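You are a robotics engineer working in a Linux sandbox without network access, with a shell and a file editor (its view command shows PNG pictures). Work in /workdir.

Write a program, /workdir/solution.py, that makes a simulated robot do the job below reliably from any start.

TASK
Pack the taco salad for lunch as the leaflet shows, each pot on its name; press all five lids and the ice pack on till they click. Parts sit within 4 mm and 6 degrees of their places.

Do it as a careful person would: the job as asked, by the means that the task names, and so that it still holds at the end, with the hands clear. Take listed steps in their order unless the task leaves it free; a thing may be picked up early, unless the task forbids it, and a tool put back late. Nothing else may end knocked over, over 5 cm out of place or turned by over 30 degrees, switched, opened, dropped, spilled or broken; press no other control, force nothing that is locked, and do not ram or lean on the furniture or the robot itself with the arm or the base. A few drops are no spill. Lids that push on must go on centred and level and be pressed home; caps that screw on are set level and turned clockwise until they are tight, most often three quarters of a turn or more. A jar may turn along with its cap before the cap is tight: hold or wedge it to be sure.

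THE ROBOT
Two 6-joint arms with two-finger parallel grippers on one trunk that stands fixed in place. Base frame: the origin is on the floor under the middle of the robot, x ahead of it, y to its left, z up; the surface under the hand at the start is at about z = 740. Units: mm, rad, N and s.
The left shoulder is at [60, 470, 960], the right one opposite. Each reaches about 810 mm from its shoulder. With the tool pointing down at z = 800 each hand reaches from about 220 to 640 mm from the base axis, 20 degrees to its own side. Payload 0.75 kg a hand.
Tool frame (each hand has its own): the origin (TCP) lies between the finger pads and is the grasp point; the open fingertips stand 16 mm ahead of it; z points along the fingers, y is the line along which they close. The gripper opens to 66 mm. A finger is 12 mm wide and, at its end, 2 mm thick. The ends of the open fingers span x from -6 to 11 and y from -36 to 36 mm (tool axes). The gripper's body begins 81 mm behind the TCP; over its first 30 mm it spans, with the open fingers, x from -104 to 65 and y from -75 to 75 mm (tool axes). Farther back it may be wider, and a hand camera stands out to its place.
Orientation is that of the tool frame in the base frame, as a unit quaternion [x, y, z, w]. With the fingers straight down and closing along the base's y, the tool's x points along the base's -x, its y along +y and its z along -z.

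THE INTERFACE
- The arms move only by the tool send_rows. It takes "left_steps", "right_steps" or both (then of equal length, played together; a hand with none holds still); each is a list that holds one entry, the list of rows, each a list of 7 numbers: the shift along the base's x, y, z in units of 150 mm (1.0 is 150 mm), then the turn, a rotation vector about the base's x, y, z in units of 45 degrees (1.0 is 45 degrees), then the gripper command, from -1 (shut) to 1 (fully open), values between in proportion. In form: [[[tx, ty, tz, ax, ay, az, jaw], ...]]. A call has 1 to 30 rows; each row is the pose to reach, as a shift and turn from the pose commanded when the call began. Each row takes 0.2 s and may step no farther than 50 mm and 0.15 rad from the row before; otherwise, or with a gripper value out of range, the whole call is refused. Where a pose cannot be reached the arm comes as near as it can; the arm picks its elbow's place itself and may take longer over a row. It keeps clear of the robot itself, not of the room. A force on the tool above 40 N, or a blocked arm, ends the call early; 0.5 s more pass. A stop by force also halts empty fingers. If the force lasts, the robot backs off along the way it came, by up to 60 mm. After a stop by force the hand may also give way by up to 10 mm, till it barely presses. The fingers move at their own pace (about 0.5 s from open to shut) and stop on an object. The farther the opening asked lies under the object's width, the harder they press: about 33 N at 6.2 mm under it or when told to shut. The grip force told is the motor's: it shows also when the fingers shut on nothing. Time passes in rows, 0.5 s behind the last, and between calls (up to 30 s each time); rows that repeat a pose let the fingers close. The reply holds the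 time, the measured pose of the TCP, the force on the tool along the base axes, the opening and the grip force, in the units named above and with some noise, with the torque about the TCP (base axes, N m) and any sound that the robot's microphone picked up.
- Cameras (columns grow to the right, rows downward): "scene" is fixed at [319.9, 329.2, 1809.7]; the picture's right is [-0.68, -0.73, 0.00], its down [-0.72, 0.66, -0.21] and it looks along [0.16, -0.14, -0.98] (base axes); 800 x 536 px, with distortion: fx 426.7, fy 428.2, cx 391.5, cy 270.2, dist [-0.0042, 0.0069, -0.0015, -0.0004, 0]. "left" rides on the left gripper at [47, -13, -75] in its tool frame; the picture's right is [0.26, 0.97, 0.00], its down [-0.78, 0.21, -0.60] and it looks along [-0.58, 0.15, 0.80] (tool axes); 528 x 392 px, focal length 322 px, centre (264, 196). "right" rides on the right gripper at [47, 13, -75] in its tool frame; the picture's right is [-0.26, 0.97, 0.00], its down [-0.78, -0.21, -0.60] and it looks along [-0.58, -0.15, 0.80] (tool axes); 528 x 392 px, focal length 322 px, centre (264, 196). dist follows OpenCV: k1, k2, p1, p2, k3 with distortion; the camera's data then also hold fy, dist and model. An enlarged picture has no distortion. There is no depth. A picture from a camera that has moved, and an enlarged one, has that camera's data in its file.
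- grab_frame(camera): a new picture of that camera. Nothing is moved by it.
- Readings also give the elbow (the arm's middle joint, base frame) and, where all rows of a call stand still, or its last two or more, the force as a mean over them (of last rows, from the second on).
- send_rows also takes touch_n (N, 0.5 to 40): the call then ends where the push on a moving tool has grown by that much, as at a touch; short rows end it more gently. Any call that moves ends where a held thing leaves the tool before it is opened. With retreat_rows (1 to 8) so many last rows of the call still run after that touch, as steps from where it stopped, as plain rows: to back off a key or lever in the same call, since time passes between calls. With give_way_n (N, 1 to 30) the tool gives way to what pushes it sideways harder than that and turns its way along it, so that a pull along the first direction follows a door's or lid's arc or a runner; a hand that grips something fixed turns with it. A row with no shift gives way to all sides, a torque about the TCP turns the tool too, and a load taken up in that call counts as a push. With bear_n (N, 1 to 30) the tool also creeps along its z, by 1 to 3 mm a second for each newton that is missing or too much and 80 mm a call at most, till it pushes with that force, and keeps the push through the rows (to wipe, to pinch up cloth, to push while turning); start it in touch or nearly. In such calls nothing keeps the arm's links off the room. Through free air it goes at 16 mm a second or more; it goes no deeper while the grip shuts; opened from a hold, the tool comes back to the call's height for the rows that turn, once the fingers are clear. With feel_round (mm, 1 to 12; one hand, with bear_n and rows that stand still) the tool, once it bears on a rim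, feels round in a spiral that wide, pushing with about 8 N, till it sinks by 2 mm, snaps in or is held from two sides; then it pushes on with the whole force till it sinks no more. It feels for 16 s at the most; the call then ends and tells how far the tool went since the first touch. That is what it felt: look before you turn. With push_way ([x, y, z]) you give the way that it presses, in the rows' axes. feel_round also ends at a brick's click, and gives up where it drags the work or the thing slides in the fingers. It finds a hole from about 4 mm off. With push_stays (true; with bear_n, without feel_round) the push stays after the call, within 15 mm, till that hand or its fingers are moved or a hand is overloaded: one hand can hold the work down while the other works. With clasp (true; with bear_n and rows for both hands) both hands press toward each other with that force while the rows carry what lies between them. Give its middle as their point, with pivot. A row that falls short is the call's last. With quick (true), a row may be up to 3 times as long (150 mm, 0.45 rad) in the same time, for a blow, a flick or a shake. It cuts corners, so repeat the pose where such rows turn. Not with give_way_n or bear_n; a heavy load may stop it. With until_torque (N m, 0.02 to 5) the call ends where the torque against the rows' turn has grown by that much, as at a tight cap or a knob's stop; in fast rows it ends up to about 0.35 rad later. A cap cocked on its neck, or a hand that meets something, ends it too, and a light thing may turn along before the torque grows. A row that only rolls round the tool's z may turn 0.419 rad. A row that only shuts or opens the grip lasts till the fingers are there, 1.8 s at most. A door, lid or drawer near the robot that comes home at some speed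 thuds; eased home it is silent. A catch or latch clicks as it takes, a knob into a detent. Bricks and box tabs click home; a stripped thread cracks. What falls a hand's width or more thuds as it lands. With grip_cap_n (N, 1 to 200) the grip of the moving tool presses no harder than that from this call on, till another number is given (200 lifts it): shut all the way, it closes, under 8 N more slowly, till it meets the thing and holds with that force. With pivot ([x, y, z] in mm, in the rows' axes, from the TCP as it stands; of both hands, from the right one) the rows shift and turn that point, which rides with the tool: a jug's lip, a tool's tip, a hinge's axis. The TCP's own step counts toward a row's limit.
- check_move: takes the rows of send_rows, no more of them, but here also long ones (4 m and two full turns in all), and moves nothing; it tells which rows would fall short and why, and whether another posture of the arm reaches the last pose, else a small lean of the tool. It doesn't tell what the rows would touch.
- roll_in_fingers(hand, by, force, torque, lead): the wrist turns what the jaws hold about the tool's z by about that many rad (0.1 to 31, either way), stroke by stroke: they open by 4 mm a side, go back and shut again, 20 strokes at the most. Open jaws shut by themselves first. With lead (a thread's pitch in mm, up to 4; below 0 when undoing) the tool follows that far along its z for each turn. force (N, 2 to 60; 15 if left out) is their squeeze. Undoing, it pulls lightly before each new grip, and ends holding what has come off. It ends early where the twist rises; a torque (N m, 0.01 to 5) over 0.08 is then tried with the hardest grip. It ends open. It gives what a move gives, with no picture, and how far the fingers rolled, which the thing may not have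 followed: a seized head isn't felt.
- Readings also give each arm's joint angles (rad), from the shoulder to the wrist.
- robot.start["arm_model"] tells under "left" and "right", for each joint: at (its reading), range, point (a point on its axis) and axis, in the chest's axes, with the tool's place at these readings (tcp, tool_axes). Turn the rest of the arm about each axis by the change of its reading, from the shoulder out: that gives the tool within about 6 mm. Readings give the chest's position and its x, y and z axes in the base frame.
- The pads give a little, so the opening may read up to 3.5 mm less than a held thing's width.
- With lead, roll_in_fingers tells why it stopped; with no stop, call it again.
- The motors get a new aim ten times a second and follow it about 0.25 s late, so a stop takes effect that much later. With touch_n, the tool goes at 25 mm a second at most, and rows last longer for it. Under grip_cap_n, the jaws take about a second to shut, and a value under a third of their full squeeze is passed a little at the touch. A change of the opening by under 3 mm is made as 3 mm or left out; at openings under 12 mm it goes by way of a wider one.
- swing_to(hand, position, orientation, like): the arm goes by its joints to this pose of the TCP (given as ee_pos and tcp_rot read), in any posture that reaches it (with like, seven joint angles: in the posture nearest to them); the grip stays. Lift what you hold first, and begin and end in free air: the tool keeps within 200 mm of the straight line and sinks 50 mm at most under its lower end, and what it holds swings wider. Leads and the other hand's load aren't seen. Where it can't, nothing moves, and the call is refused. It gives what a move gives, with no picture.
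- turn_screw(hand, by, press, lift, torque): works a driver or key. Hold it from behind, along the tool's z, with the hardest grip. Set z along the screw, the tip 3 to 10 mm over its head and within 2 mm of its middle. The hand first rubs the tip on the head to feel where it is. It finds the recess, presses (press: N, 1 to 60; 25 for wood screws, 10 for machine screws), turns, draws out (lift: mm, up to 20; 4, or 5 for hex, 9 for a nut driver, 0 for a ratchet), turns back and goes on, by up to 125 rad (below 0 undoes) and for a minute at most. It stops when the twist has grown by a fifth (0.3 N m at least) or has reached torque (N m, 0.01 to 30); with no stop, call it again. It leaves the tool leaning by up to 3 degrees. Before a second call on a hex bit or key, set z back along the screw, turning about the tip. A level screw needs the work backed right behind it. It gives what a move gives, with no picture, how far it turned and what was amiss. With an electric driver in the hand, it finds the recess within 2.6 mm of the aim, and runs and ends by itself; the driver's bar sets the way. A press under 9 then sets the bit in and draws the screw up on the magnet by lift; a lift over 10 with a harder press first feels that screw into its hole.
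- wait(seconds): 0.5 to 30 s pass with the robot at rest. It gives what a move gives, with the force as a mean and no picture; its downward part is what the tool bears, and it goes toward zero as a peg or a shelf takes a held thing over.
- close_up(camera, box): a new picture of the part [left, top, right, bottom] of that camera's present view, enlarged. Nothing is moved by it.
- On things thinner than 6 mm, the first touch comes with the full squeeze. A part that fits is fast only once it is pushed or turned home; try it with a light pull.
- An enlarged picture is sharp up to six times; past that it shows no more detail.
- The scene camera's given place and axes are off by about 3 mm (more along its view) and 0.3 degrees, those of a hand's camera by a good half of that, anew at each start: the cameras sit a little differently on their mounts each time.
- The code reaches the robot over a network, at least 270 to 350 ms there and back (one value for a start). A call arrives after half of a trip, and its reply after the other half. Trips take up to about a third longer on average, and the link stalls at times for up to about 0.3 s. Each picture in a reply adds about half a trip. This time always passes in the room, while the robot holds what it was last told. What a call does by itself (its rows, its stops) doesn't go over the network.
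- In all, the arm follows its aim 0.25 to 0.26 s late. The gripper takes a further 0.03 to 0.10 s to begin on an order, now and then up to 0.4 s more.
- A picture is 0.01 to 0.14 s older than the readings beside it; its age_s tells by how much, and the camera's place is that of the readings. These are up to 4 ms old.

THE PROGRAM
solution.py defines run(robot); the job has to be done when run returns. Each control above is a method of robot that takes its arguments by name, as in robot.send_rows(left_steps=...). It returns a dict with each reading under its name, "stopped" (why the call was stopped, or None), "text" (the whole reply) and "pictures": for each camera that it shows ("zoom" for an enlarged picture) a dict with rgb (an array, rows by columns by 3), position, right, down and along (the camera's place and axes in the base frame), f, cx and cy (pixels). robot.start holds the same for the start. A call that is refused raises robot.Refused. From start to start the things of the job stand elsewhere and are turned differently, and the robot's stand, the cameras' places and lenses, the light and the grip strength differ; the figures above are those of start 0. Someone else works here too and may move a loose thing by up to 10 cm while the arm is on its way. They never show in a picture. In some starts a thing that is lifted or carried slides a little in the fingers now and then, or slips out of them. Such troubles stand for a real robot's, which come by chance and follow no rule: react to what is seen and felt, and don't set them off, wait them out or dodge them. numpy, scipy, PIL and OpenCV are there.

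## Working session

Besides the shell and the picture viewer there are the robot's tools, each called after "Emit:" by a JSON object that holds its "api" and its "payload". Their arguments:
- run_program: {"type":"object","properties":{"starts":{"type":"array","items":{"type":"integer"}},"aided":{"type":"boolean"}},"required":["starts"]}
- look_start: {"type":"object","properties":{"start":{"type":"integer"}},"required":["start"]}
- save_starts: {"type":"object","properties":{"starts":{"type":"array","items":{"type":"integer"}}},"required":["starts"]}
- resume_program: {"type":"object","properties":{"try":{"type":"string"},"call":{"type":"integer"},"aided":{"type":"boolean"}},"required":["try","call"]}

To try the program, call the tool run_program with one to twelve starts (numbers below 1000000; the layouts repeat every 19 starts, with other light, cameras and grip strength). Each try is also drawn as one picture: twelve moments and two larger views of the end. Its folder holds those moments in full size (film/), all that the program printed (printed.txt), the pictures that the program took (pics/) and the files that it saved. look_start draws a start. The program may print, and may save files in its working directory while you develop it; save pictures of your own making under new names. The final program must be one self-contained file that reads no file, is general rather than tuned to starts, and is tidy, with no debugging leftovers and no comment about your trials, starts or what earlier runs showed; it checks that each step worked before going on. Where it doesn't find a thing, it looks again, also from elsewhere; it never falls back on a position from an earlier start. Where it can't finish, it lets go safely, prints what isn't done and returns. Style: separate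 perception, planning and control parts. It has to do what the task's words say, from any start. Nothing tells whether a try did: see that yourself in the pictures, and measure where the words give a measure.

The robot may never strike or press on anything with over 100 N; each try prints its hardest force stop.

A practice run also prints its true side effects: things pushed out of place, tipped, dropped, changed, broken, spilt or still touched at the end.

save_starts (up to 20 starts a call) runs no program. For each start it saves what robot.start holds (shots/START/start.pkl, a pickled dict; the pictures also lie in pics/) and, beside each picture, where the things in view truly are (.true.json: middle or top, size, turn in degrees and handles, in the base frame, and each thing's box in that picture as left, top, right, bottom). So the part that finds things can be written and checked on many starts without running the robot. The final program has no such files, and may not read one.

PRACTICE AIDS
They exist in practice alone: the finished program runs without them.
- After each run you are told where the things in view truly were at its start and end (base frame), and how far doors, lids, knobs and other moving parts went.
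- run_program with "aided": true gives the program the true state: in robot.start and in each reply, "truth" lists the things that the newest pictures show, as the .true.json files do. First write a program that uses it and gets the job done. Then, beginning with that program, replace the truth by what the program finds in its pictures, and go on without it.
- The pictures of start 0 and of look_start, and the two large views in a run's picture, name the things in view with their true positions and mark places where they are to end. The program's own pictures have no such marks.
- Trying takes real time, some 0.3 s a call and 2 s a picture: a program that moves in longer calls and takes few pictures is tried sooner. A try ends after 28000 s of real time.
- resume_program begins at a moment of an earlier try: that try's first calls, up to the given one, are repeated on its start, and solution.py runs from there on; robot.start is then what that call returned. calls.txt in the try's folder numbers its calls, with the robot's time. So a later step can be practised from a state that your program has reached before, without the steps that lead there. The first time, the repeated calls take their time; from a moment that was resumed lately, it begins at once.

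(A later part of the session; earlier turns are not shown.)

```bash
cd /workdir && cat src/45* src/50*
```

```text
# =====================================================================================================
# Perception: the things of the job, and what pictures tell about them
# =====================================================================================================

SEARCH_MARGIN = spread_of(1, 1, 0.3, 0.3)
LEAST_SUPPORT = 0.55
MOST_SURPRISE = 25.0
IN_FINGERS = np.diag(np.square([0.8, 0.3, 0.8, 0.5 * DEG, 1 * DEG, 0.5 * DEG]))       # in the tool's axes
SLID_IN_FINGERS = np.diag(np.square([5, 0.5, 5, 2 * DEG, 9 * DEG, 2 * DEG]))


def doubt_about(shape, sideways, height, tilt):
    return spread_of(sideways, height, tilt, min(sideways / shape.half[0] / DEG, 20))


def fit_noise(picture, shape, fit):
    """The part of a fit's error that more edge points would not lessen. It is largest along the line of sight."""
    sight = fit.pose[:3, 3] - picture.pose[:3, 3]
    distance = np.linalg.norm(sight)
    blur = (0.1 + 0.3 * distance / picture.focal) * (1 + 180 * (1 - fit.support) ** 2 / np.sqrt(fit.found))
    noise = spread_of(blur, blur, *[0.1 + blur / shape.half[0] / DEG / 2] * 2)
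    noise[:3, :3] += np.outer(sight, sight) * (blur / 2 / min(shape.half)) ** 2
    return noise


def find_mount(arm):
    """Where the camera sits on the hand, from the open fingers in its picture; None if they do not show."""
    picture = Picture(arm.grab_frame(), HAND_CAMERA[arm.side])
    fit = fit_pose(picture, Fingers(arm.opening), np.eye(4), spread_of(2, 2, 0.25, 0.25))
    return inverse(fit.pose) @ HAND_CAMERA[arm.side] if fit.support > 0.6 else None


@dataclass
class Sighting:
    """A fit made on the assumption that this frame has moved by a step with the covariance `doubt`."""
    fit: Fit
    surprise: float
    frame: Frame
    doubt: np.ndarray

    def beats(self, other, margin):
        if self.fit.support < 0.7 or self.fit.found < 15:
            return False
        gain = (self.fit.merit - other.fit.merit) / self.fit.sought
        return gain > margin or (gain > -0.08 and other.surprise > max(self.surprise, MOST_SURPRISE))


class World:
    def __init__(self, hands):
        self.tub, self.holder = Part('tub', Tub()), Part('holder', Holder())
        self.pots = {name: Part(f'{name.lower()} pot', Pot(colour)) for name, colour in FILLINGS.items()}
        self.lids = [Part('pot lid', PotLid()) for _ in self.pots]
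        self.fork, self.tub_lid, self.ice = Part('fork', Fork()), Part('tub lid', TubLid()), Part('ice pack', IcePack())
        self.boards = [Part('grey board', Board((145.0, 85.0), (0.12, -0.26, -0.43))), Part('wooden board', Board((110.0, 80.0)))]
        self.everything = [self.tub_lid, self.holder, self.tub, *self.lids, self.ice, self.fork, *self.pots.values(), *self.boards]
        self.filter, self.scene = Filter(), Frame()
        for hand in hands:
            self.filter.loosen(hand, Hand.SPREAD)

    @property
    def parts(self):
        """All that lies at a known place and is not in a hand."""
        return [part for part in self.everything if part.local is not None and isinstance(part.root, Part)]

    def others(self, part):
        return [other for other in self.parts if not other.rides_on(part)]

    def put(self, part, pose, spread, base=None):
        """Start the part's estimate anew."""
        part.base, part.local = base, pose if base is None else inverse(base.pose) @ pose
        part.checked = False
        self.filter.loosen(part, spread, kept=0)

    def lose(self, part):
        part.base, part.local, part.checked = None, None, False

    def put_in_hand(self, part, hand, grip):
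        """The pads have squared and centred the part that was taken with this grip."""
        held = inverse(hand.pose) @ part.pose
        pinch = carry(held, grip[:3, 3])
        squared = pose_of(pinch * [1, 0, 1], turn(np.cross(held[:3, :3] @ grip[:3, 1], Y))) @ pose_of(-pinch) @ held
        to_part = lever(inverse(squared), np.zeros(3))
        self.put(part, hand.pose @ squared, to_part @ IN_FINGERS @ to_part.T, hand)

    def jostle(self, part):
        """Something touched the part, so that the large parts under it may have slid a little."""
        while part is not None:
            if part.shape.large:
                self.filter.loosen(part, doubt_about(part.shape, 1, 0, 0))
            part = part.base

    # ---- pictures

    def photograph(self, arm):
        """A picture from a hand camera, with the fingers masked."""
        picture = Picture(arm.grab_frame())
        kept = arm.hand.fade()
        self.filter.loosen(arm.hand, Hand.SPREAD * (1 - kept ** 2), kept)
        picture.pose = arm.pose @ arm.mount
        fingers = finger_hulls(arm.grip.handle.width if arm.holding else arm.opening)
        picture.blocked = picture.mask_of([carry(arm.pose, hull) for hull in fingers], 0.7)
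        return picture.fix_to(arm.hand)

    def scan_by_hand(self, arm):
        return scan_table(arm.robot, arm.side, self.photograph(arm)).fix_to(arm.hand)

    def scan_by_scene_camera(self, robot):
        picture = Picture(robot.grab_frame(camera='scene')['pictures']['scene'])
        if self.scene.local is None:
            self.scene.local = picture.told
            self.filter.loosen(self.scene, spread_of(4, 8, 0.35, 0.35))
        picture.pose = self.scene.pose
        return scan_table(robot, 'scene', picture).fix_to(self.scene)

    # ---- measuring

    def appearance(self, part):
        """The part's edges, with those of what sits well on the holder, less what other parts hide."""
        if isinstance(part.root, Hand):
            return part.shape
        if self.ice.base is part:
            return FilledTubLid()
        members = [part] + [other for other in self.parts if part is self.holder and other.checked
                            and other is not part and other.rides_on(part)]
        bystanders = [other for other in self.parts if other not in members + self.boards + [self.tub]
                      and apart(other.pose, part.pose) < other.shape.half[0] + part.shape.half[0] + 30]
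        to_part = inverse(part.pose)
        return Group(*([(other.shape, to_part @ other.pose) for other in parts] for parts in (members, bystanders)))

    def held_hulls(self, part):
        loads = [other for other in self.everything if other is not part and isinstance(other.root, Hand)]
        return [hull for load in loads for hull in load.shape.hulls(load.pose)]

    def doubts(self, part):
        """The ways in which the part may be farther from its estimate than was thought: (frame, covariance)."""
        if isinstance(part.root, Hand):
            to_part = lever(inverse(part.local), np.zeros(3))
            return [(part, to_part @ SLID_IN_FINGERS @ to_part.T * scale) for scale in (0.1, 1)]
        doubts = [(part.root, doubt_about(part.root.shape, 7, 0, 0))]
        if not part.checked and (part.base is not None or not part.shape.large):
            doubts.append((part, doubt_about(part.shape, 5, 5, 3 if part.shape.large else 9)))
        return doubts

    def slopes(self, picture, part, point):
        return self.filter.slopes(part, point) - self.filter.slopes(picture.carrier, point)

    def absorb(self, picture, part, fit):
        noise = fit_noise(picture, part.shape, fit)
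        swing = 0.12 * angle_between(part.pose[:3, 2], fit.pose[:3, 2])
        noise += np.diag(np.repeat([swing * np.linalg.norm(fit.pose[:3, 3] - picture.pose[:3, 3]), swing], 3) ** 2)
        self.filter.update(self.slopes(picture, part, fit.pose[:3, 3]), fit.information, fit.evidence(part.pose), noise)
        picture.pose = picture.carrier.pose @ picture.mount

    def measure(self, picture, part):
        """Correct the estimates from the part's edges near where it is expected. Returns True if it is
        seen there, False if it is not, and None if too little of that place is in view to tell.
        It takes a good view and a clearly better fit to show that the part has moved."""
        shape, pose, hulls = self.appearance(part), part.pose, self.held_hulls(part)
        slopes = self.slopes(picture, part, pose[:3, 3])
        held = isinstance(part.root, Hand)

        def attempt(frame, doubt):
            effect = frame.effect(pose[:3, 3])
            spread = slopes @ self.filter.spread @ slopes.T + effect @ doubt @ effect.T
            fit = fit_pose(picture, shape, pose, 2 * spread + SEARCH_MARGIN, hulls)
            surprise = fit.surprise(pose, spread + fit_noise(picture, part.shape, fit)) if fit.support >= LEAST_SUPPORT else np.inf
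            return Sighting(fit, surprise, frame, doubt)

        best = attempt(part, np.zeros((6, 6)))
        glimpse = best.fit.sought < (12 if held else 45)
        if glimpse and (best.fit.found < 15 or best.surprise > MOST_SURPRISE):
            return None
        for frame, doubt in self.doubts(part):
            if not glimpse and (best.fit.support < 0.93 + 0.04 * held or best.surprise > MOST_SURPRISE):
                other = attempt(frame, doubt)
                best = other if other.beats(best, 0.06 if held else 0.25) else best
        if best.surprise == np.inf:
            return False
        if best.doubt.any() or not picture.rough:
            self.filter.loosen(best.frame, best.doubt)
            self.absorb(picture, part, best.fit)
        return True

    # ---- finding

    def landmark(self, part):
        """What shows best where this loose part is: itself, or the topmost large part on it."""
        return next((other for other in (self.tub_lid, self.holder) if other.rides_on(part)), part)

    def find(self, view, part, found):
        """Seek a loose part all over the view, apart from those found already; return whether it is there."""
        mark = self.landmark(part)
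        shape = mark.shape if mark is part else self.appearance(mark)
        floor = mark.pose[2, 3] if mark is not part else TABLE if part.shape.large else TABLE + 5
        hulls = [hull for other in found if other not in self.boards for hull in other.shape.hulls(other.pose)]
        loose = [other for other in found if other.base is None and not other.shape.large]
        options = []
        for score, pose in likely_poses(view, mark.shape, floor, hulls):
            if part in self.boards and sum(other.lies_over(part.shape, pose) for other in loose) < 2:
                continue
            slopes = self.filter.slopes(view.carrier, pose[:3, 3])
            camera = slopes @ self.filter.spread @ slopes.T
            sight = (pose - view.pose)[:3, 3] / (pose - view.pose)[2, 3]
            spread = spread_of(5, 2, 0.2, 3) + block_diag(np.outer(sight, sight) * camera[2, 2], camera[3:, 3:])
            for yaw in (0, np.pi)[:1 + (len(mark.shape.turns) <= 2)]:
                fit = fit_pose(view, shape, pose @ spin(yaw), spread, hulls if part in self.boards else ())
                as_before = mark.local is not None and fit.pose[:3, 0] @ mark.pose[:3, 0] > 0
                if fit.found >= 25 and score + fit.support > mark.shape.least_match:
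                    options.append((score + fit.support + 0.06 * as_before, fit))
        if not options:
            return False
        fit = max(options, key=lambda option: option[0])[1]
        pose = flat_pose([*fit.pose[:2, 3], floor], yaw_of(fit.pose))
        if mark is not part:
            pose = levelled(pose @ inverse(mark.pose) @ part.pose)
        self.put(part, pose, doubt_about(part.shape, 100, *((0.3, 0.05) if part.shape.large else (3, 1))))
        self.absorb(view, mark, fit)
        return True

    def find_all(self, view, missing):
        """Look for these loose parts, first where they were and then everywhere; return those still missing."""
        missing = [part for part in missing if part.local is None or not self.measure(view, self.landmark(part))]
        for part in list(missing):
            if self.find(view, part, [other for other in self.parts if other.root not in missing]):
                missing.remove(part)
        return missing


# =====================================================================================================
# Control: kinematics, and motion that allows for the joints' friction
# =====================================================================================================

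JOINTS = [0, 1, 3, 4, 5, 6]         # the entries of the joint readings that move
FULL_OPENING = 66.0
JOINT_PLAY = np.array([2.3, 0, 5.5, 1.9, 1.6, 2.2]) / 1000          # how far a joint trails its command, rad
PLAY_BY_LEVER = np.array([0, 2.85, 0, 0, 0, 0]) / 1e5               # and more for each mm of the hand's lever on it
SAG_BY_LEVER = np.array([0, 4.15, 2.7, 0, 0, 0]) / 1e5
JOINT_STIFFNESS = np.array([250, 350, 300, 80, 120, 40]) * 1000.0   # N mm / rad
ENCODER_STEP = 0.0015
JOINT_MARGIN = np.array([0.12, 0.035, 0.12, 0.12, 0.12, 0.2])
LEAST_BEND = 0.38                   # of the elbow
LEAST_WRIST_BEND = 0.12
STAND_FRONT, STAND_TOP = 180.0, 865.0       # of the robot's own stand, which the hand has to keep off
OPEN_HAND = hand_points(FULL_OPENING)


class Chain:
    """Forward and inverse kinematics of an arm, from the robot's own model of it."""

    def __init__(self, model, chest):
        self.home = np.array(model['at'])[JOINTS]
        self.limits = np.array(model['range'])[JOINTS]
        self.points = carry(chest, model['point'])[JOINTS]
        self.axes = unit(np.array(model['axis'])[JOINTS] @ chest[:3, :3].T)
        self.tool = chest @ pose_of(model['tcp'], orthonormal(np.transpose(model['tool_axes'])))
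        self.shoulder = self.points[1]

    def links(self, joints):
        link = np.eye(4)
        for point, axis, angle in zip(self.points, self.axes, joints - self.home):
            rotation = turn(axis * angle)
            link = link @ pose_of(point - rotation @ point, rotation)
            yield link

    def forward(self, joints):
        return list(self.links(joints))[-1] @ self.tool

    def jacobian(self, joints):
        links = list(self.links(joints))
        tip = (links[-1] @ self.tool)[:3, 3]
        axes = np.array([link[:3, :3] @ axis for link, axis in zip(links, self.axes)])
        points = np.array([carry(link, point) for link, point in zip(links, self.points)])
        return np.c_[np.cross(axes, tip - points), axes].T

    def solve(self, pose):
        """The elbow-up joint angles of a pose, or None if it is beyond the arm's length."""
        axes = self.axes
        upper, fore = self.points[2] - self.shoulder, self.points[4] - self.points[2]
        motion = pose @ inverse(self.tool)
        wrist = carry(motion, self.points[4]) - self.shoulder
        cosine = (wrist @ wrist - upper @ upper - fore @ fore) / (2 * np.linalg.norm(upper) * np.linalg.norm(fore))
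        if abs(cosine) >= 1:
            return None
        change = np.zeros(6)
        change[0] = angle_about(axes[0], upper + fore, wrist)
        change[2] = np.arccos(cosine) - angle_between(upper, fore)
        waist, elbow = turn(axes[0] * change[0]), turn(axes[2] * change[2])
        change[1] = angle_about(axes[1], upper + elbow @ fore, waist.T @ wrist)
        rest = (waist @ turn(axes[1] * change[1]) @ elbow).T @ motion[:3, :3]
        forearm, hand = axes[3] * np.sign(axes[3] @ fore), axes[5] * np.sign(axes[5] @ self.tool[:3, 2])
        change[4] = angle_between(forearm, rest @ hand) - angle_between(forearm, hand)
        pitch = turn(axes[4] * change[4])
        change[3] = angle_about(axes[3], pitch @ hand, rest @ hand)
        change[5] = turn_vector((turn(axes[3] * change[3]) @ pitch).T @ rest) @ axes[5]
        return wrapped(self.home + change)

    def lead(self, joints, directions):
        """How far the command has to be ahead of the joints for them to get there, moving in these directions."""
        levers = -self.jacobian(joints)[2]
        return (JOINT_PLAY + PLAY_BY_LEVER * np.abs(levers)) * directions - SAG_BY_LEVER * levers

    def comfortable(self, joints):
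        """Whether these angles keep clear of the joints' ends and of the singular postures."""
        return bool(joints is not None and np.all(joints > self.limits[:, 0] + JOINT_MARGIN)
                    and np.all(joints < self.limits[:, 1] - JOINT_MARGIN)
                    and joints[2] > LEAST_BEND and joints[4] > LEAST_WRIST_BEND and abs(joints[3]) < 1.45)


class Arm:
    """One arm. All poses given to it or asked of it are true poses of the hand, as far as they are known."""

    def __init__(self, robot, side):
        self.robot, self.side = robot, side
        start = robot.start
        self.chain = Chain(start['arm_model'][side], pose_of(start['chest position'], np.transpose(start['chest axes'])))
        self.hand = Hand(self.chain)
        self.trim, self.trim_gain = np.zeros(6), 0.7        # the pose step added to all commands, and how fast it is learnt
        self.mount = HAND_CAMERA[side]
        self.jaw = FULL_OPENING
        self.grip = self.load = None        # how the fingers are set on a part, and that part once it is lifted
        self.mishaps = []
        self.clicks = 0
        self.parked = False
        self.take(start)
        self.command = self.hand.reading

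    def take(self, reply):
        def value(name):
            return reply[f'{self.side}_{name}']

        reading = pose_of(value('ee_pos'), Rotation.from_quat(value('tcp_rot')).as_matrix())
        solved = self.chain.solve(reading)
        read = np.array(value('joint angles'))[JOINTS]
        self.hand.take(solved if solved is not None and np.abs(solved - read).max() < 0.02 else read, reading)
        self.opening = value('gripper_width')
        self.force = np.array(reply.get(f'{self.side}_mean force', value('force')))
        self.listen(reply)

    def listen(self, reply):
        self.clicks += any(sound in reply['text'] for sound in ('snap', 'click'))

    @property
    def pose(self):
        return self.hand.pose

    @property
    def joints(self):
        return self.hand.joints

    @property
    def holding(self):
        """Whether the fingers stand as wide as what they were set on."""
        return self.grip is not None and -4.5 < self.opening - self.grip.handle.width < 3

    @contextmanager
    def working_at(self, pose):
        """If the work fails, the pose is noted, so that another way is preferred next time."""
        try:
            yield
        except Trouble:
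            self.mishaps.append(pose)
            raise

    def joints_for(self, pose, rounds=3):
        """The joint readings at which the hand truly has this pose, or None."""
        joints = self.chain.solve(pose)
        if joints is None:
            joints = self.chain.solve(pose_of(0.85 * pose[:3, 3] + 0.15 * self.chain.shoulder, pose[:3, :3]))
        for _ in range(rounds):
            if joints is not None:
                joints = self.chain.solve(nudged(pose, -self.hand.error(joints)))
        return joints

    def strain(self, pose):
        """How awkward the pose is for this arm; infinite if it is out of reach."""
        joints = self.joints_for(pose, 1)
        if not self.chain.comfortable(joints):
            return np.inf
        if pose[0, 3] < STAND_FRONT + 150:
            points = carry(self.chain.forward(joints), OPEN_HAND)
            if np.any((points[:, 0] < STAND_FRONT) & (points[:, 2] < STAND_TOP)):
                return np.inf
        beyond = np.array([(0.8 - joints[2]) / 0.25, (0.5 - joints[4]) / 0.2, (abs(joints[5]) - 2.2) / 0.25])
        return np.sum(np.maximum(beyond, 0) ** 2) + (joints[5] / 2.5) ** 2

    def within_reach(self, pose):
        """The pose, drawn toward the shoulder or pushed away from it as little as it takes to reach it,
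        and turned about the vertical if that is not enough."""
        inward = unit((self.chain.shoulder - pose[:3, 3]) * [1, 1, 0])
        for swivel, shift in itertools.product((0, 0.3, -0.3, 0.7, -0.7), sorted(np.arange(-120, 160, 4), key=abs)):
            shifted = nudged(pose, np.r_[shift * inward, swivel * Z])
            if self.strain(shifted) < np.inf:
                return shifted
        raise Trouble(f'the {self.side} arm cannot take that pose')

    def underside(self, pose):
        """The height of the lowest point of the hand and its load at this pose."""
        load = self.load.shape.hulls(pose @ self.load.local) if self.load else []
        return np.vstack([carry(pose, hand_points(self.opening)), *load])[:, 2].min()

    def grab_frame(self):
        reply = self.robot.grab_frame(camera=self.side)
        self.listen(reply)
        return reply['pictures'][self.side]

    def command_for(self, joints, directions):
        return nudged(self.chain.forward(joints + self.chain.lead(joints, directions)), self.trim)

    def play(self, commands, **options):
        """Send these commanded poses as rows, splitting steps that are too long for one."""
        poses, last = [], self.command
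        for pose in commands:
            step = step_between(last, pose)
            count = int(max(np.linalg.norm(step[:3]) / 48, np.linalg.norm(step[3:]) / 0.145)) + 1
            poses += [nudged(last, step * (k + 1) / count) for k in range(count)]
            last = pose
        jaw = float(np.clip(2 * self.jaw / FULL_OPENING - 1, -1, 1))
        self.parked = False
        for batch in np.array_split(poses, len(poses) // 25 + 1):
            steps = [step_between(self.command, pose) / np.repeat([150, 45 * DEG], 3) for pose in batch]
            reply = self.robot.send_rows(**{f'{self.side}_steps': [[[*map(float, step), jaw] for step in steps]]}, **options)
            self.take(reply)
            self.command = batch[-1]
            if reply['stopped'] or 'out of reach' in reply['text']:
                self.command = self.hand.reading if 'the measured one' in reply['text'] else self.command_for(self.joints, 0)
                self.trim_gain = 0.7
                raise Trouble(f'the {self.side} arm stopped: {reply["stopped"] or "out of reach"}')

    def follow(self, path, free=True):
        """Move the joints along this path, leading each by its friction, and leave them at rest.
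        A move through free air also corrects the trim."""
        anchor, commands, directions = self.joints, [], np.zeros(6)
        for joints in path:
            moving = np.abs(joints - anchor) > 0.5 * ENCODER_STEP
            directions = np.where(moving, np.sign(joints - anchor), directions)
            anchor = np.where(moving, joints, anchor)
            commands.append(self.command_for(joints, directions))
        self.play(commands + [commands[-1]] * 2 + [self.command_for(path[-1], 0.3 * directions)] * 2)
        if free:
            self.trim += self.trim_gain * step_between(self.hand.reading, self.chain.forward(path[-1]))
            self.trim_gain = max(0.6 * self.trim_gain, 0.1)

    def path_to(self, poses):
        path = [self.joints_for(pose) for pose in poses]
        if any(joints is None or np.any(np.clip(joints, *self.chain.limits.T) != joints) or joints[2] < 0.25 for joints in path):
            raise Trouble(f'the {self.side} arm cannot reach that far')
        return path

    def line(self, goal, pace=15.0, free=True):
        """Move straight to the goal, by about `pace` mm a row."""
        start = self.pose
        step = step_between(start, goal)
        count = int(max(np.linalg.norm(step[:3]), 200 * np.linalg.norm(step[3:])) / pace) + 1
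        self.follow(self.path_to([nudged(start, step * (k + 1) / count) for k in range(count)]), free)

    def travel(self, goal):
        """Swing round the shoulder to the goal, no lower than the straight way there."""
        start, first, last = self.pose, self.joints, self.path_to([goal])[0]
        length = max(np.linalg.norm(goal[:3, 3] - start[:3, 3]) / 28, np.abs(last - first).max() / 0.1)
        path = []
        for share in (1 - np.cos(np.linspace(0, np.pi, int(1.3 * length) + 3)[1:-1])) / 2:
            joints = first + share * (last - first)
            height = self.underside(nudged(self.chain.forward(joints), self.hand.error(joints)))
            sag = (1 - share) * self.underside(start) + share * self.underside(goal) - height
            lifted = self.chain.solve(raised(self.chain.forward(joints), max(sag, 0)))
            path.append(lifted if self.chain.comfortable(lifted) and np.abs(lifted - joints).max() < 0.3 else joints)
        self.follow(path + [last])

    def settle(self, goal, tolerance=0.8, point=FINGER_END, tries=4):
        """Go to the goal and correct till this point of the hand is within the tolerance (mm) sideways."""
        for _ in range(tries):
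            miss = carry(goal, point) - carry(self.pose, point)
            turned = np.linalg.norm(step_between(self.pose, goal)[3:])
            if np.linalg.norm(miss * [1, 1, 0.5]) < tolerance and turned < tolerance * 0.8 * DEG:
                break
            self.line(goal, pace=10)

    def lower(self, goal, stride=5.0):
        """Go down toward the goal in short moves till something stops the hand; return the height left.
        A stall without a force on the hand may be mere friction, and is tried again."""
        left, stalls = self.pose[2, 3] - goal[2, 3], 0
        while left > 1 and stalls < 3:
            aim = left - left / np.ceil(left / stride)
            self.line(raised(goal, aim), pace=4, free=False)
            before, left = left, self.pose[2, 3] - goal[2, 3]
            if before - left < 0.4 * (before - aim):
                self.push(goal, 6 + 2 * stalls)
                before, left = left, self.pose[2, 3] - goal[2, 3]
                if before - left < 0.8:
                    stalls += 3 if self.force[2] > 5 else 1
        return left

    def push(self, over, force):
        """Press straight down with this force, while the hand keeps its place over that pose."""
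        joints = self.path_to([raised(over, self.pose[2, 3] - over[2, 3])])[0]
        jacobian = self.chain.jacobian(joints)
        sinking = np.linalg.solve(jacobian, np.r_[-Z, 0, 0, 0])
        torques = jacobian.T @ np.r_[-force * Z, np.cross(over[:3, :3] @ FINGER_END, -force * Z)]
        self.play([self.command_for(joints + torques / JOINT_STIFFNESS, np.clip(sinking / 0.0005, -1, 1))] * 4)

    def set_jaw(self, opening, squeeze=200):
        if opening != self.jaw:
            self.jaw = opening
            self.play([self.command] * 4, grip_cap_n=squeeze)

    def park_pose(self):
        return pose_of(self.chain.shoulder + [215, 30 * np.sign(self.chain.shoulder[1]), 70], hand_rotation(0, 0))

    def park(self):
        """Swing out to the arm's own side, clear of the table. This also makes the command known again."""
        pose, like = self.park_pose(), np.zeros(7)
        like[JOINTS] = self.chain.solve(pose)
        self.take(self.robot.swing_to(hand=self.side, position=pose[:3, 3].tolist(), like=like.tolist(),
                                      orientation=Rotation.from_matrix(pose[:3, :3]).as_quat().tolist()))
        self.command, self.parked = pose, True
        self.trim, self.trim_gain = np.zeros(6), 0.3
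```

```bash
cd /workdir && cat src/60*
```

```text
# =====================================================================================================
# Planning: how to hold each part, which arm carries it, and where there is room
# =====================================================================================================

LEANS = np.arange(-18, 43, 6) * DEG
EASY_REACH = 575.0          # from the shoulder to the wrist
HAND_LENGTH = 200.0         # from the wrist to the TCP
RELAY_COST, MISHAP_COST = 6.0, 4.0
FLOOR_ALLOWANCE = 4.0       # the fingertips may come that much nearer to the table and the boards than to other things
TUB_RIM = Tub().contour(Tub.height, Tub.wall / 2, 8)[0]


def lean_cost(lean):
    return (lean / (22 * DEG)) ** 2 + (lean / (28 * DEG)) ** 6 + 2 * (lean < 0)


@dataclass
class Handle:
    """A place where the fingers can take a part, in the part's frame."""
    point: tuple            # the fingers' middle line passes through it
    low: float              # the height of the fingertips
    width: float
    opening: float          # of the fingers as they come and go
    squeeze: float
    headings: tuple = (0.0,)
    most_lean: float = 37 * DEG
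    cost: float = 0.0

    def grips(self):
        for lean, heading in itertools.product(LEANS[LEANS <= self.most_lean], self.headings):
            rotation = hand_rotation(heading, lean)
            tip = self.point + rotation[:, 2] * (self.point[2] - self.low - 5 * abs(np.sin(lean))) / np.cos(lean)
            yield Grip(self, pose_of(tip - rotation @ FINGER_END, rotation), self.cost + lean_cost(lean))


@dataclass
class Grip:
    handle: Handle
    hand: np.ndarray        # the hand's pose in the part's frame
    cost: float

    def turned(self, yaw):
        return replace(self, hand=spin(yaw) @ self.hand)


SIDEWAYS = (np.pi / 2, -np.pi / 2)
HANDLES = {
    Holder: [Handle((0, 0, 26), 4.5, 11.4, 28, 200, most_lean=19 * DEG),
             Handle((-22, 0, 26), 20.5, 6, 22, 200, SIDEWAYS, cost=1)],
    Pot: [Handle((0, 0, 34), 26, 46, 58, 14)],
    PotLid: [Handle((0, 0, 7), 2, 53.3, 64, 20)],
    Fork: [Handle((-8, 0, 7), 1.5, 11, 24, 20, (0, np.pi))],
    IcePack: [Handle((0, 0, 15), 9, 46, 60, 200)],
    TubLid: [Handle((0, 0, 17), 12.5, 53.3, 66, 200),
             Handle((-35, 0, 17), 12.5, 53.3, 66, 200, cost=2)]
    + [Handle((-57, y, 17), 12.5, 3, 24, 200, SIDEWAYS, 43 * DEG, cost=4 + abs(y) / 5) for y in (0, -12, 12)],
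    Tub: [Handle((x, -78.5, 82), 72, 3, 24, 200, (0, np.pi), cost=abs(x) / 40) for x in (-60, -30, 0, 30, 60)]
    + [Handle((-98.5, y, 82), 72, 3, 24, 200, SIDEWAYS, cost=abs(y) / 40) for y in (-45, 0, 45)],
}


@dataclass
class Carry:
    """An arm takes a part with a grip and sets it down, turned by so much from the target."""
    part: Part
    arm: Arm
    grip: Grip
    target: np.ndarray
    turn: float
    cost: float


def clearance(hand, opening, obstacles):
    points = carry(hand, hand_points(opening))
    near = [part for part in obstacles if apart(part.pose, hand) < 150 + np.hypot(*part.shape.half)]
    gaps = [points[:, 2] - TABLE + FLOOR_ALLOWANCE]
    gaps += [part.distance(points) + FLOOR_ALLOWANCE * isinstance(part.shape, Board) for part in near]
    for rim in [carry(inverse(hand) @ part.pose, TUB_RIM) for part in near if isinstance(part.shape, Tub)]:
        gaps += [box_distance(rim, half, 0, z, middle) for half, z, middle in hand_boxes(opening)]
    return np.concatenate(gaps).min()


def pose_cost(arm, hand, opening, obstacles):
    """How awkward and how cramped it is for the hand to come down to this pose."""
    if np.linalg.norm(hand[:3, 3] - HAND_LENGTH * hand[:3, 2] - arm.chain.shoulder) > 630:
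        return np.inf
    strain = arm.strain(raised(hand, 45))
    if strain == np.inf or arm.strain(hand) == np.inf:
        return np.inf
    strain += MISHAP_COST * sum(np.linalg.norm(step_between(hand, pose) / np.repeat([25, 20 * DEG], 3)) < 1 for pose in arm.mishaps)
    room = clearance(hand, opening, obstacles)
    return strain + max(6 - room, 0) ** 2 / 12 + 5 * max(-room, 0) if room > -3 else np.inf


def easiest_turn(arm, pose, grip, turns, obstacles):
    return min((pose_cost(arm, pose @ grip.turned(yaw).hand, grip.handle.opening, obstacles), yaw) for yaw in turns)


class CarryPlanner:
    """Plans carries of one part among these obstacles."""

    def __init__(self, part, obstacles):
        self.part, self.shape, self.obstacles = part, part.shape, obstacles
        self.grips = sorted((grip for handle in HANDLES[type(self.shape)] for grip in handle.grips()), key=lambda grip: grip.cost)
        self.known = {}

    def end(self, arm, pose, grip):
        key = arm.side, pose.tobytes(), id(grip)
            self.known[key] = easiest_turn(arm, pose, grip, self.shape.turns, self.obstacles)

    def plan(self, arms, source, target, limit=np.inf):
        """The easiest way for one of these arms to take the part from the source to the target, or None."""
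        best = None
        for grip, arm in itertools.product(self.grips, arms):
            if grip.cost >= limit:
                break
            taking, first = self.end(arm, source, grip)
            if grip.cost + taking < limit:
                setting, second = self.end(arm, target, grip)
                if grip.cost + taking + setting < limit:
                    limit = grip.cost + taking + setting
                    best = Carry(self.part, arm, grip.turned(first), target, second - first, limit)
        return best

    def plan_relay(self, arms, target, bounds, limit):
        """A carry to a stop on the way, from which the part can be taken with a better grip or by the
        other arm; or None."""
        source, round_part = self.part.pose, len(self.shape.turns) > 2
        giver = min(arms, key=lambda arm: np.linalg.norm(arm.chain.shoulder - source[:3, 3]))
        tub, options = next(other.pose for other in self.obstacles if isinstance(other.shape, Tub)), []
        for yaw in [0.0] if round_part else np.arange(0, 2 * np.pi / len(self.shape.turns), 15 * DEG):
            places = resting_places(self.shape, yaw, self.obstacles, bounds)
            places = places[np.linalg.norm(places - source[:3, 3], axis=1) > 15]
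            for taker in arms:
                costs = (reach_cost(giver, places) + reach_cost(taker, places, None if round_part else yaw)
                         + sum(cramping(arm, places, tub[:2, 3], yaw_of(tub)) for arm in (giver, taker))
                         + reach_cost(taker, target[:2, 3]) + np.linalg.norm(places - target[:3, 3], axis=1) / 400)
                options += [(costs[k], taker, flat_pose(places[k], yaw)) for k in np.argsort(costs)[:40:5]]
        best, tried = None, 0
        for _, taker, stop in sorted(options, key=lambda option: option[0]):
            a_little_farther = pose_of(5 * unit(stop[:3, 3] - taker.chain.shoulder)) @ stop
            second = self.plan([taker], a_little_farther, target, limit)
            first = second and self.plan([giver], source, stop, limit - second.cost)
            if first:
                best, limit = first, first.cost + second.cost
            tried += best is not None
            if tried > (5 if round_part else 25):
                break
        return best


def plan_poke(arms, point, obstacles):
    """The arm, and the turn of its hand, to touch this point from above with the shut fingertips."""
    options = []
    for grip, arm in itertools.product(Handle(Z, 0, 0, 0, 0).grips(), arms):
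        cost, yaw = easiest_turn(arm, pose_of(point), grip, Pot.turns, obstacles)
        options.append((cost + grip.cost + 3 * arm.parked, arm, grip.turned(yaw).hand[:3, :3]))
    cost, arm, rotation = min(options, key=lambda option: option[0])
    if cost == np.inf:
        raise Trouble('no hand can get at the place to press')
    return arm, rotation


def places_near(shape, source, obstacles, bounds):
    """Poses at which the part could lie, the nearest to the source first."""
    options = []
    for swivel in np.array([0] if len(shape.turns) > 2 else [0, 30, -30, 60, -60, 90]) * DEG:
        places = resting_places(shape, yaw_of(source) + swivel, obstacles, bounds)
        costs = np.linalg.norm(places - source[:3, 3], axis=1) + 30 * abs(swivel)
        options += [(costs[k], flat_pose(places[k], yaw_of(source) + swivel)) for k in np.argsort(costs)[:300:5]]
    return [place for _, place in sorted(options, key=lambda option: option[0])]


def plan_rest(arm, source, obstacles, bounds):
    """A place where the arm can lay down its load as it holds it: where it took it, or near there."""
    load = arm.load
    grip = replace(arm.grip, hand=inverse(load.local))
    things = [part for part in obstacles if not isinstance(part.shape, Board)]
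    fit_source = (tilt_of(source) < 3 * DEG and source[2, 3] < TABLE + 10
                  and footprint_room(load.shape, source[None, :2, 3], yaw_of(source), things)[0] > -2)
    for place in [levelled(source)] * int(fit_source) + places_near(load.shape, source, obstacles, bounds):
        cost, yaw = easiest_turn(arm, place, grip, load.shape.turns, obstacles)
        if cost < 15:
            return place @ spin(yaw)
    raise Trouble(f'there is no place to lay down the {load.name}')


def footprint_room(shape, places, yaw, obstacles):
    """For each place, the least gap between the part's outline and these things, seen from above."""
    edge = carry(spin(yaw), np.vstack([shape.contour(0, spacing=12)[0], shape.contour(0, min(shape.half) / 2, 25)[0]]))
    room = np.full(len(places), np.inf)
    for other in obstacles:
        local = carry(inverse(levelled(other.pose)), np.c_[places, np.zeros(len(places))][:, None] + edge)
        room = np.minimum(room, outline_distance(local, other.shape.half, other.shape.corner).min(1))
    return room


def known_table(parts, front):
    """The corners of the stretch of table that the things on it, and its front edge if seen, show to be there."""
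    points = np.vstack([carry(part.pose, part.shape.contour(0)[0]) for part in parts])[:, :2]
    return np.minimum(points.min(0), [front + 12 if front else np.inf, np.inf]), points.max(0)


def places_on_table(shape, yaw, bounds, spacing):
    extent = np.abs(turn(Z * yaw)[:2, :2]) @ shape.half
    return np.array(list(itertools.product(*(np.arange(low, high, spacing) for low, high in zip(bounds[0] + extent, bounds[1] - extent)))))


def reach_cost(arm, places, heading=None):
    """A quick guess at the cost of the lean that it takes to reach these places: along this line, or any."""
    ways = places[..., :2] - arm.chain.shoulder[:2]
    distance = np.linalg.norm(ways, axis=-1)
    along = distance if heading is None else np.abs(ways @ [np.cos(heading), np.sin(heading)])
    spare = EASY_REACH ** 2 - distance ** 2 + along ** 2
    shift = along - np.sign(spare) * np.sqrt(np.abs(spare))
    return lean_cost(np.clip(shift, 0, None) / HAND_LENGTH * 1.15) + (np.maximum(distance - 500, 0) / 100) ** 2


def cramping(arm, places, tub_place, tub_yaw):
    """A quick guess at the cost of the tub's being in the way of a hand that leans to these places."""
    body = places[..., :2] + 35 * unit(arm.chain.shoulder[:2] - places[..., :2])
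    gap = outline_distance((body - tub_place) @ turn(Z * tub_yaw)[:2, :2], Tub.half, Tub.corner)
    return (np.maximum(90 - gap, 0) / 10) ** 2


def plan_tub_place(arms, tub, obstacles, bounds):
    """Where to draw the tub so that the left arm works in it at ease, the right one can either work in it
    too or hand things over beside it, and the long parts can be got at."""
    long_parts = np.reshape([other.pose[:2, 3] for other in obstacles if isinstance(other.shape, (Fork, IcePack))], (-1, 2))
    stops = resting_places(PotLid(), 0, [other for other in obstacles if not isinstance(other.shape, (Pot, Holder))], bounds)
    stops = stops[sum(reach_cost(arm, stops) for arm in arms) < 10][::3]

    def awkwardness(places, yaw):
        wells = places[:, None] + Holder.wells @ turn(Z * yaw)[:2, :2].T
        left, right = (np.c_[reach_cost(arm, wells), np.tile(reach_cost(arm, places, yaw), (3, 1)).T] for arm in arms)
        handing = sum(reach_cost(arm, stops) + cramping(arm, stops, places[:, None], yaw) for arm in arms).min(1, initial=100)
        taking = np.minimum(*(cramping(arm, long_parts, places[:, None], yaw) + reach_cost(arm, long_parts) for arm in arms))
        return left[:, :5].sum(1) + np.minimum(right, left + RELAY_COST + 1 + handing[:, None]).sum(1) + taking.sum(1)

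    here, heading = tub.pose[:2, 3], yaw_of(tub.pose)
    margin = min(14, footprint_room(tub.shape, here[None], heading, obstacles)[0] - 0.5)
    best, least = None, awkwardness(here[None], heading)[0] - 3
    for swivel in np.arange(-48, 49, 12) * DEG:
        places = places_on_table(tub.shape, heading + swivel, bounds, 12)
        places = places[np.linalg.norm(places - here, axis=1) < 260]
        room = footprint_room(tub.shape, places, heading + swivel, obstacles)
        for share in np.linspace(0.1, 0.9, 7):
            way = footprint_room(tub.shape, here + share * (places - here), heading + share * swivel, obstacles)
            room = np.where(way < margin, -1, room)
        costs = (awkwardness(places, heading + swivel) + np.linalg.norm(places - here, axis=1) / 200 + abs(swivel) * 3
                 + (np.maximum(30 - room, 0) / 15) ** 2 + np.where(room < 14, np.inf, 0))
        if len(costs) and costs.min() < least:
            best, least = flat_pose([*places[np.argmin(costs)], tub.pose[2, 3]], heading + swivel), costs.min()
    return best


def resting_places(shape, yaw, obstacles, bounds):
    """Free places, with their height, where the part would lie flat on the table or on a board."""
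    boards = [other for other in obstacles if isinstance(other.shape, Board)]
    places = places_on_table(shape, yaw, bounds, max(shape.half[0] / 7, 7))
    found = [np.c_[places, np.full(len(places), TABLE)][footprint_room(shape, places, yaw, boards) > 5]]
    edge = carry(spin(yaw), shape.contour(0, spacing=8)[0])
    extents = edge @ outline(1, 1, 1, 0, spacing=0.5)[1].T
    for board in boards:
        grid = itertools.product(*(np.arange(-half, half, max(shape.half[0] / 7, 7)) for half in board.shape.half), [0])
        places = carry(flat_pose([*board.pose[:2, 3], TABLE], yaw_of(board.pose)), list(grid))
        borne = board.distance(places[:, None] + edge) < -3
        steady = np.where(borne[..., None], extents, -np.inf).max(1).min(1) > 0.7 * min(shape.half)
        found.append(places[steady & (borne.all(1) | isinstance(shape, TubLid))] + Z * Board.height)
    places = np.vstack(found)
    return places[footprint_room(shape, places[:, :2], yaw, [other for other in obstacles if other not in boards]) > 12]


@dataclass(eq=False)
class Seat:
    """Where a part belongs on its base. Heights are counted from there."""
    part: Part
    base: Part
    offset: tuple           # in the base's frame
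    landmark: Part          # the large part that is measured to find the seat
    entry: float            # the height at which the part meets the base if it is off centre
    rest: float = 0.0       # the height at which it lies till it is pressed
    slack: float = 4.0      # the most by which it may be found higher than that
    play: float = 0.3       # how far it can shift in the seat
    tolerance: float = 3.5  # the most by which it may be found aside
    presses: int = 0        # how many more times it may be pressed; none once it has clicked

    @property
    def pose(self):
        return self.base.pose @ pose_of(self.offset)

    @property
    def misfit(self):
        """How far the part is from its seat: sideways, above its resting height, and turned."""
        pose = inverse(self.pose) @ self.part.pose
        height = carry(pose, self.part.shape.contour(0)[0] / 2)[:, 2].max() - self.rest
        turned = 0 if len(self.part.shape.turns) > 2 else wrapped(yaw_of(pose), 2 * np.pi / len(self.part.shape.turns))
        return np.linalg.norm(pose[:2, 3]), height, np.hypot(tilt_of(pose), turned)

    @property
    def ideal(self):
        """The pose that agrees best with the part's estimate, among those that it can have in the seat."""
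        pose = inverse(self.pose) @ self.part.pose
        place = [*np.clip(pose[:2, 3], -self.play, self.play), self.rest if self.presses else 0]
        return self.pose @ flat_pose(place, yaw_of(pose))


def plan_holder_seat(world):
    return Seat(world.holder, world.tub, (0, 0, Tub.ledge), world.tub, Tub.height - Tub.ledge, slack=6, play=1.5)


def plan_filling(world, names):
    """The seats that follow the holder's, in the leaflet's order. The lids are shared out from left to right."""
    holder, tub = world.holder, world.tub
    pots = [Seat(world.pots[name], holder, (*well, Holder.label_z), holder, Holder.ring_top - Holder.label_z)
            for name, well in zip(names, Holder.wells)]
    pairs = zip(sorted(pots, key=lambda seat: -seat.pose[1, 3]), sorted(world.lids, key=lambda lid: -lid.pose[1, 3]))
    lids = [Seat(lid, pot.part, (0, 0, Pot.height - 9), holder, 9, rest=1, slack=3, presses=3) for pot, lid in pairs]
    return [*pots, *lids,
            Seat(world.fork, holder, (0.5, 0, Holder.cradle_floor), holder, 12, play=3, tolerance=2.5),
            Seat(world.tub_lid, tub, (0, 0, Tub.height - 9), tub, 9, rest=1, presses=3),
            Seat(world.ice, world.tub_lid, (0, 0, TubLid.height), world.tub_lid, 10, rest=6, slack=3.5, presses=3)]


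def plan_clearing(arms, seat, obstacles, bounds):
    """A carry that takes a small loose part off the stop which the seat's part needs, or None."""
    part = seat.part
    for blocker in [other for other in obstacles if other.base is None and not other.shape.large]:
        others = [other for other in obstacles if other is not blocker]
        relay = CarryPlanner(part, others).plan_relay(arms, seat.pose, bounds, np.inf)
        if relay:
            reserved = Part('stop', Shape())
            reserved.local, reserved.shape.half = relay.target, np.add(part.shape.half, 10)
            planner = CarryPlanner(blocker, others + [part])
            places = places_near(blocker.shape, blocker.pose, others + [part, reserved], bounds)
            plan = next(filter(None, (planner.plan(arms, blocker.pose, place, 10) for place in places)), None)
            if plan:
                return plan
    return None


def plan_carry(arms, seat, obstacles, bounds):
    """The next carry on the way to filling this seat, or None; and whether it ends there."""
    planner = CarryPlanner(seat.part, obstacles)
    direct = planner.plan(arms, seat.part.pose, seat.pose)
    limit = direct.cost - RELAY_COST if direct else np.inf
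    plan = limit > 2 and planner.plan_relay(arms, seat.pose, bounds, limit) or direct or plan_clearing(arms, seat, obstacles, bounds)
    return plan, plan is direct
```

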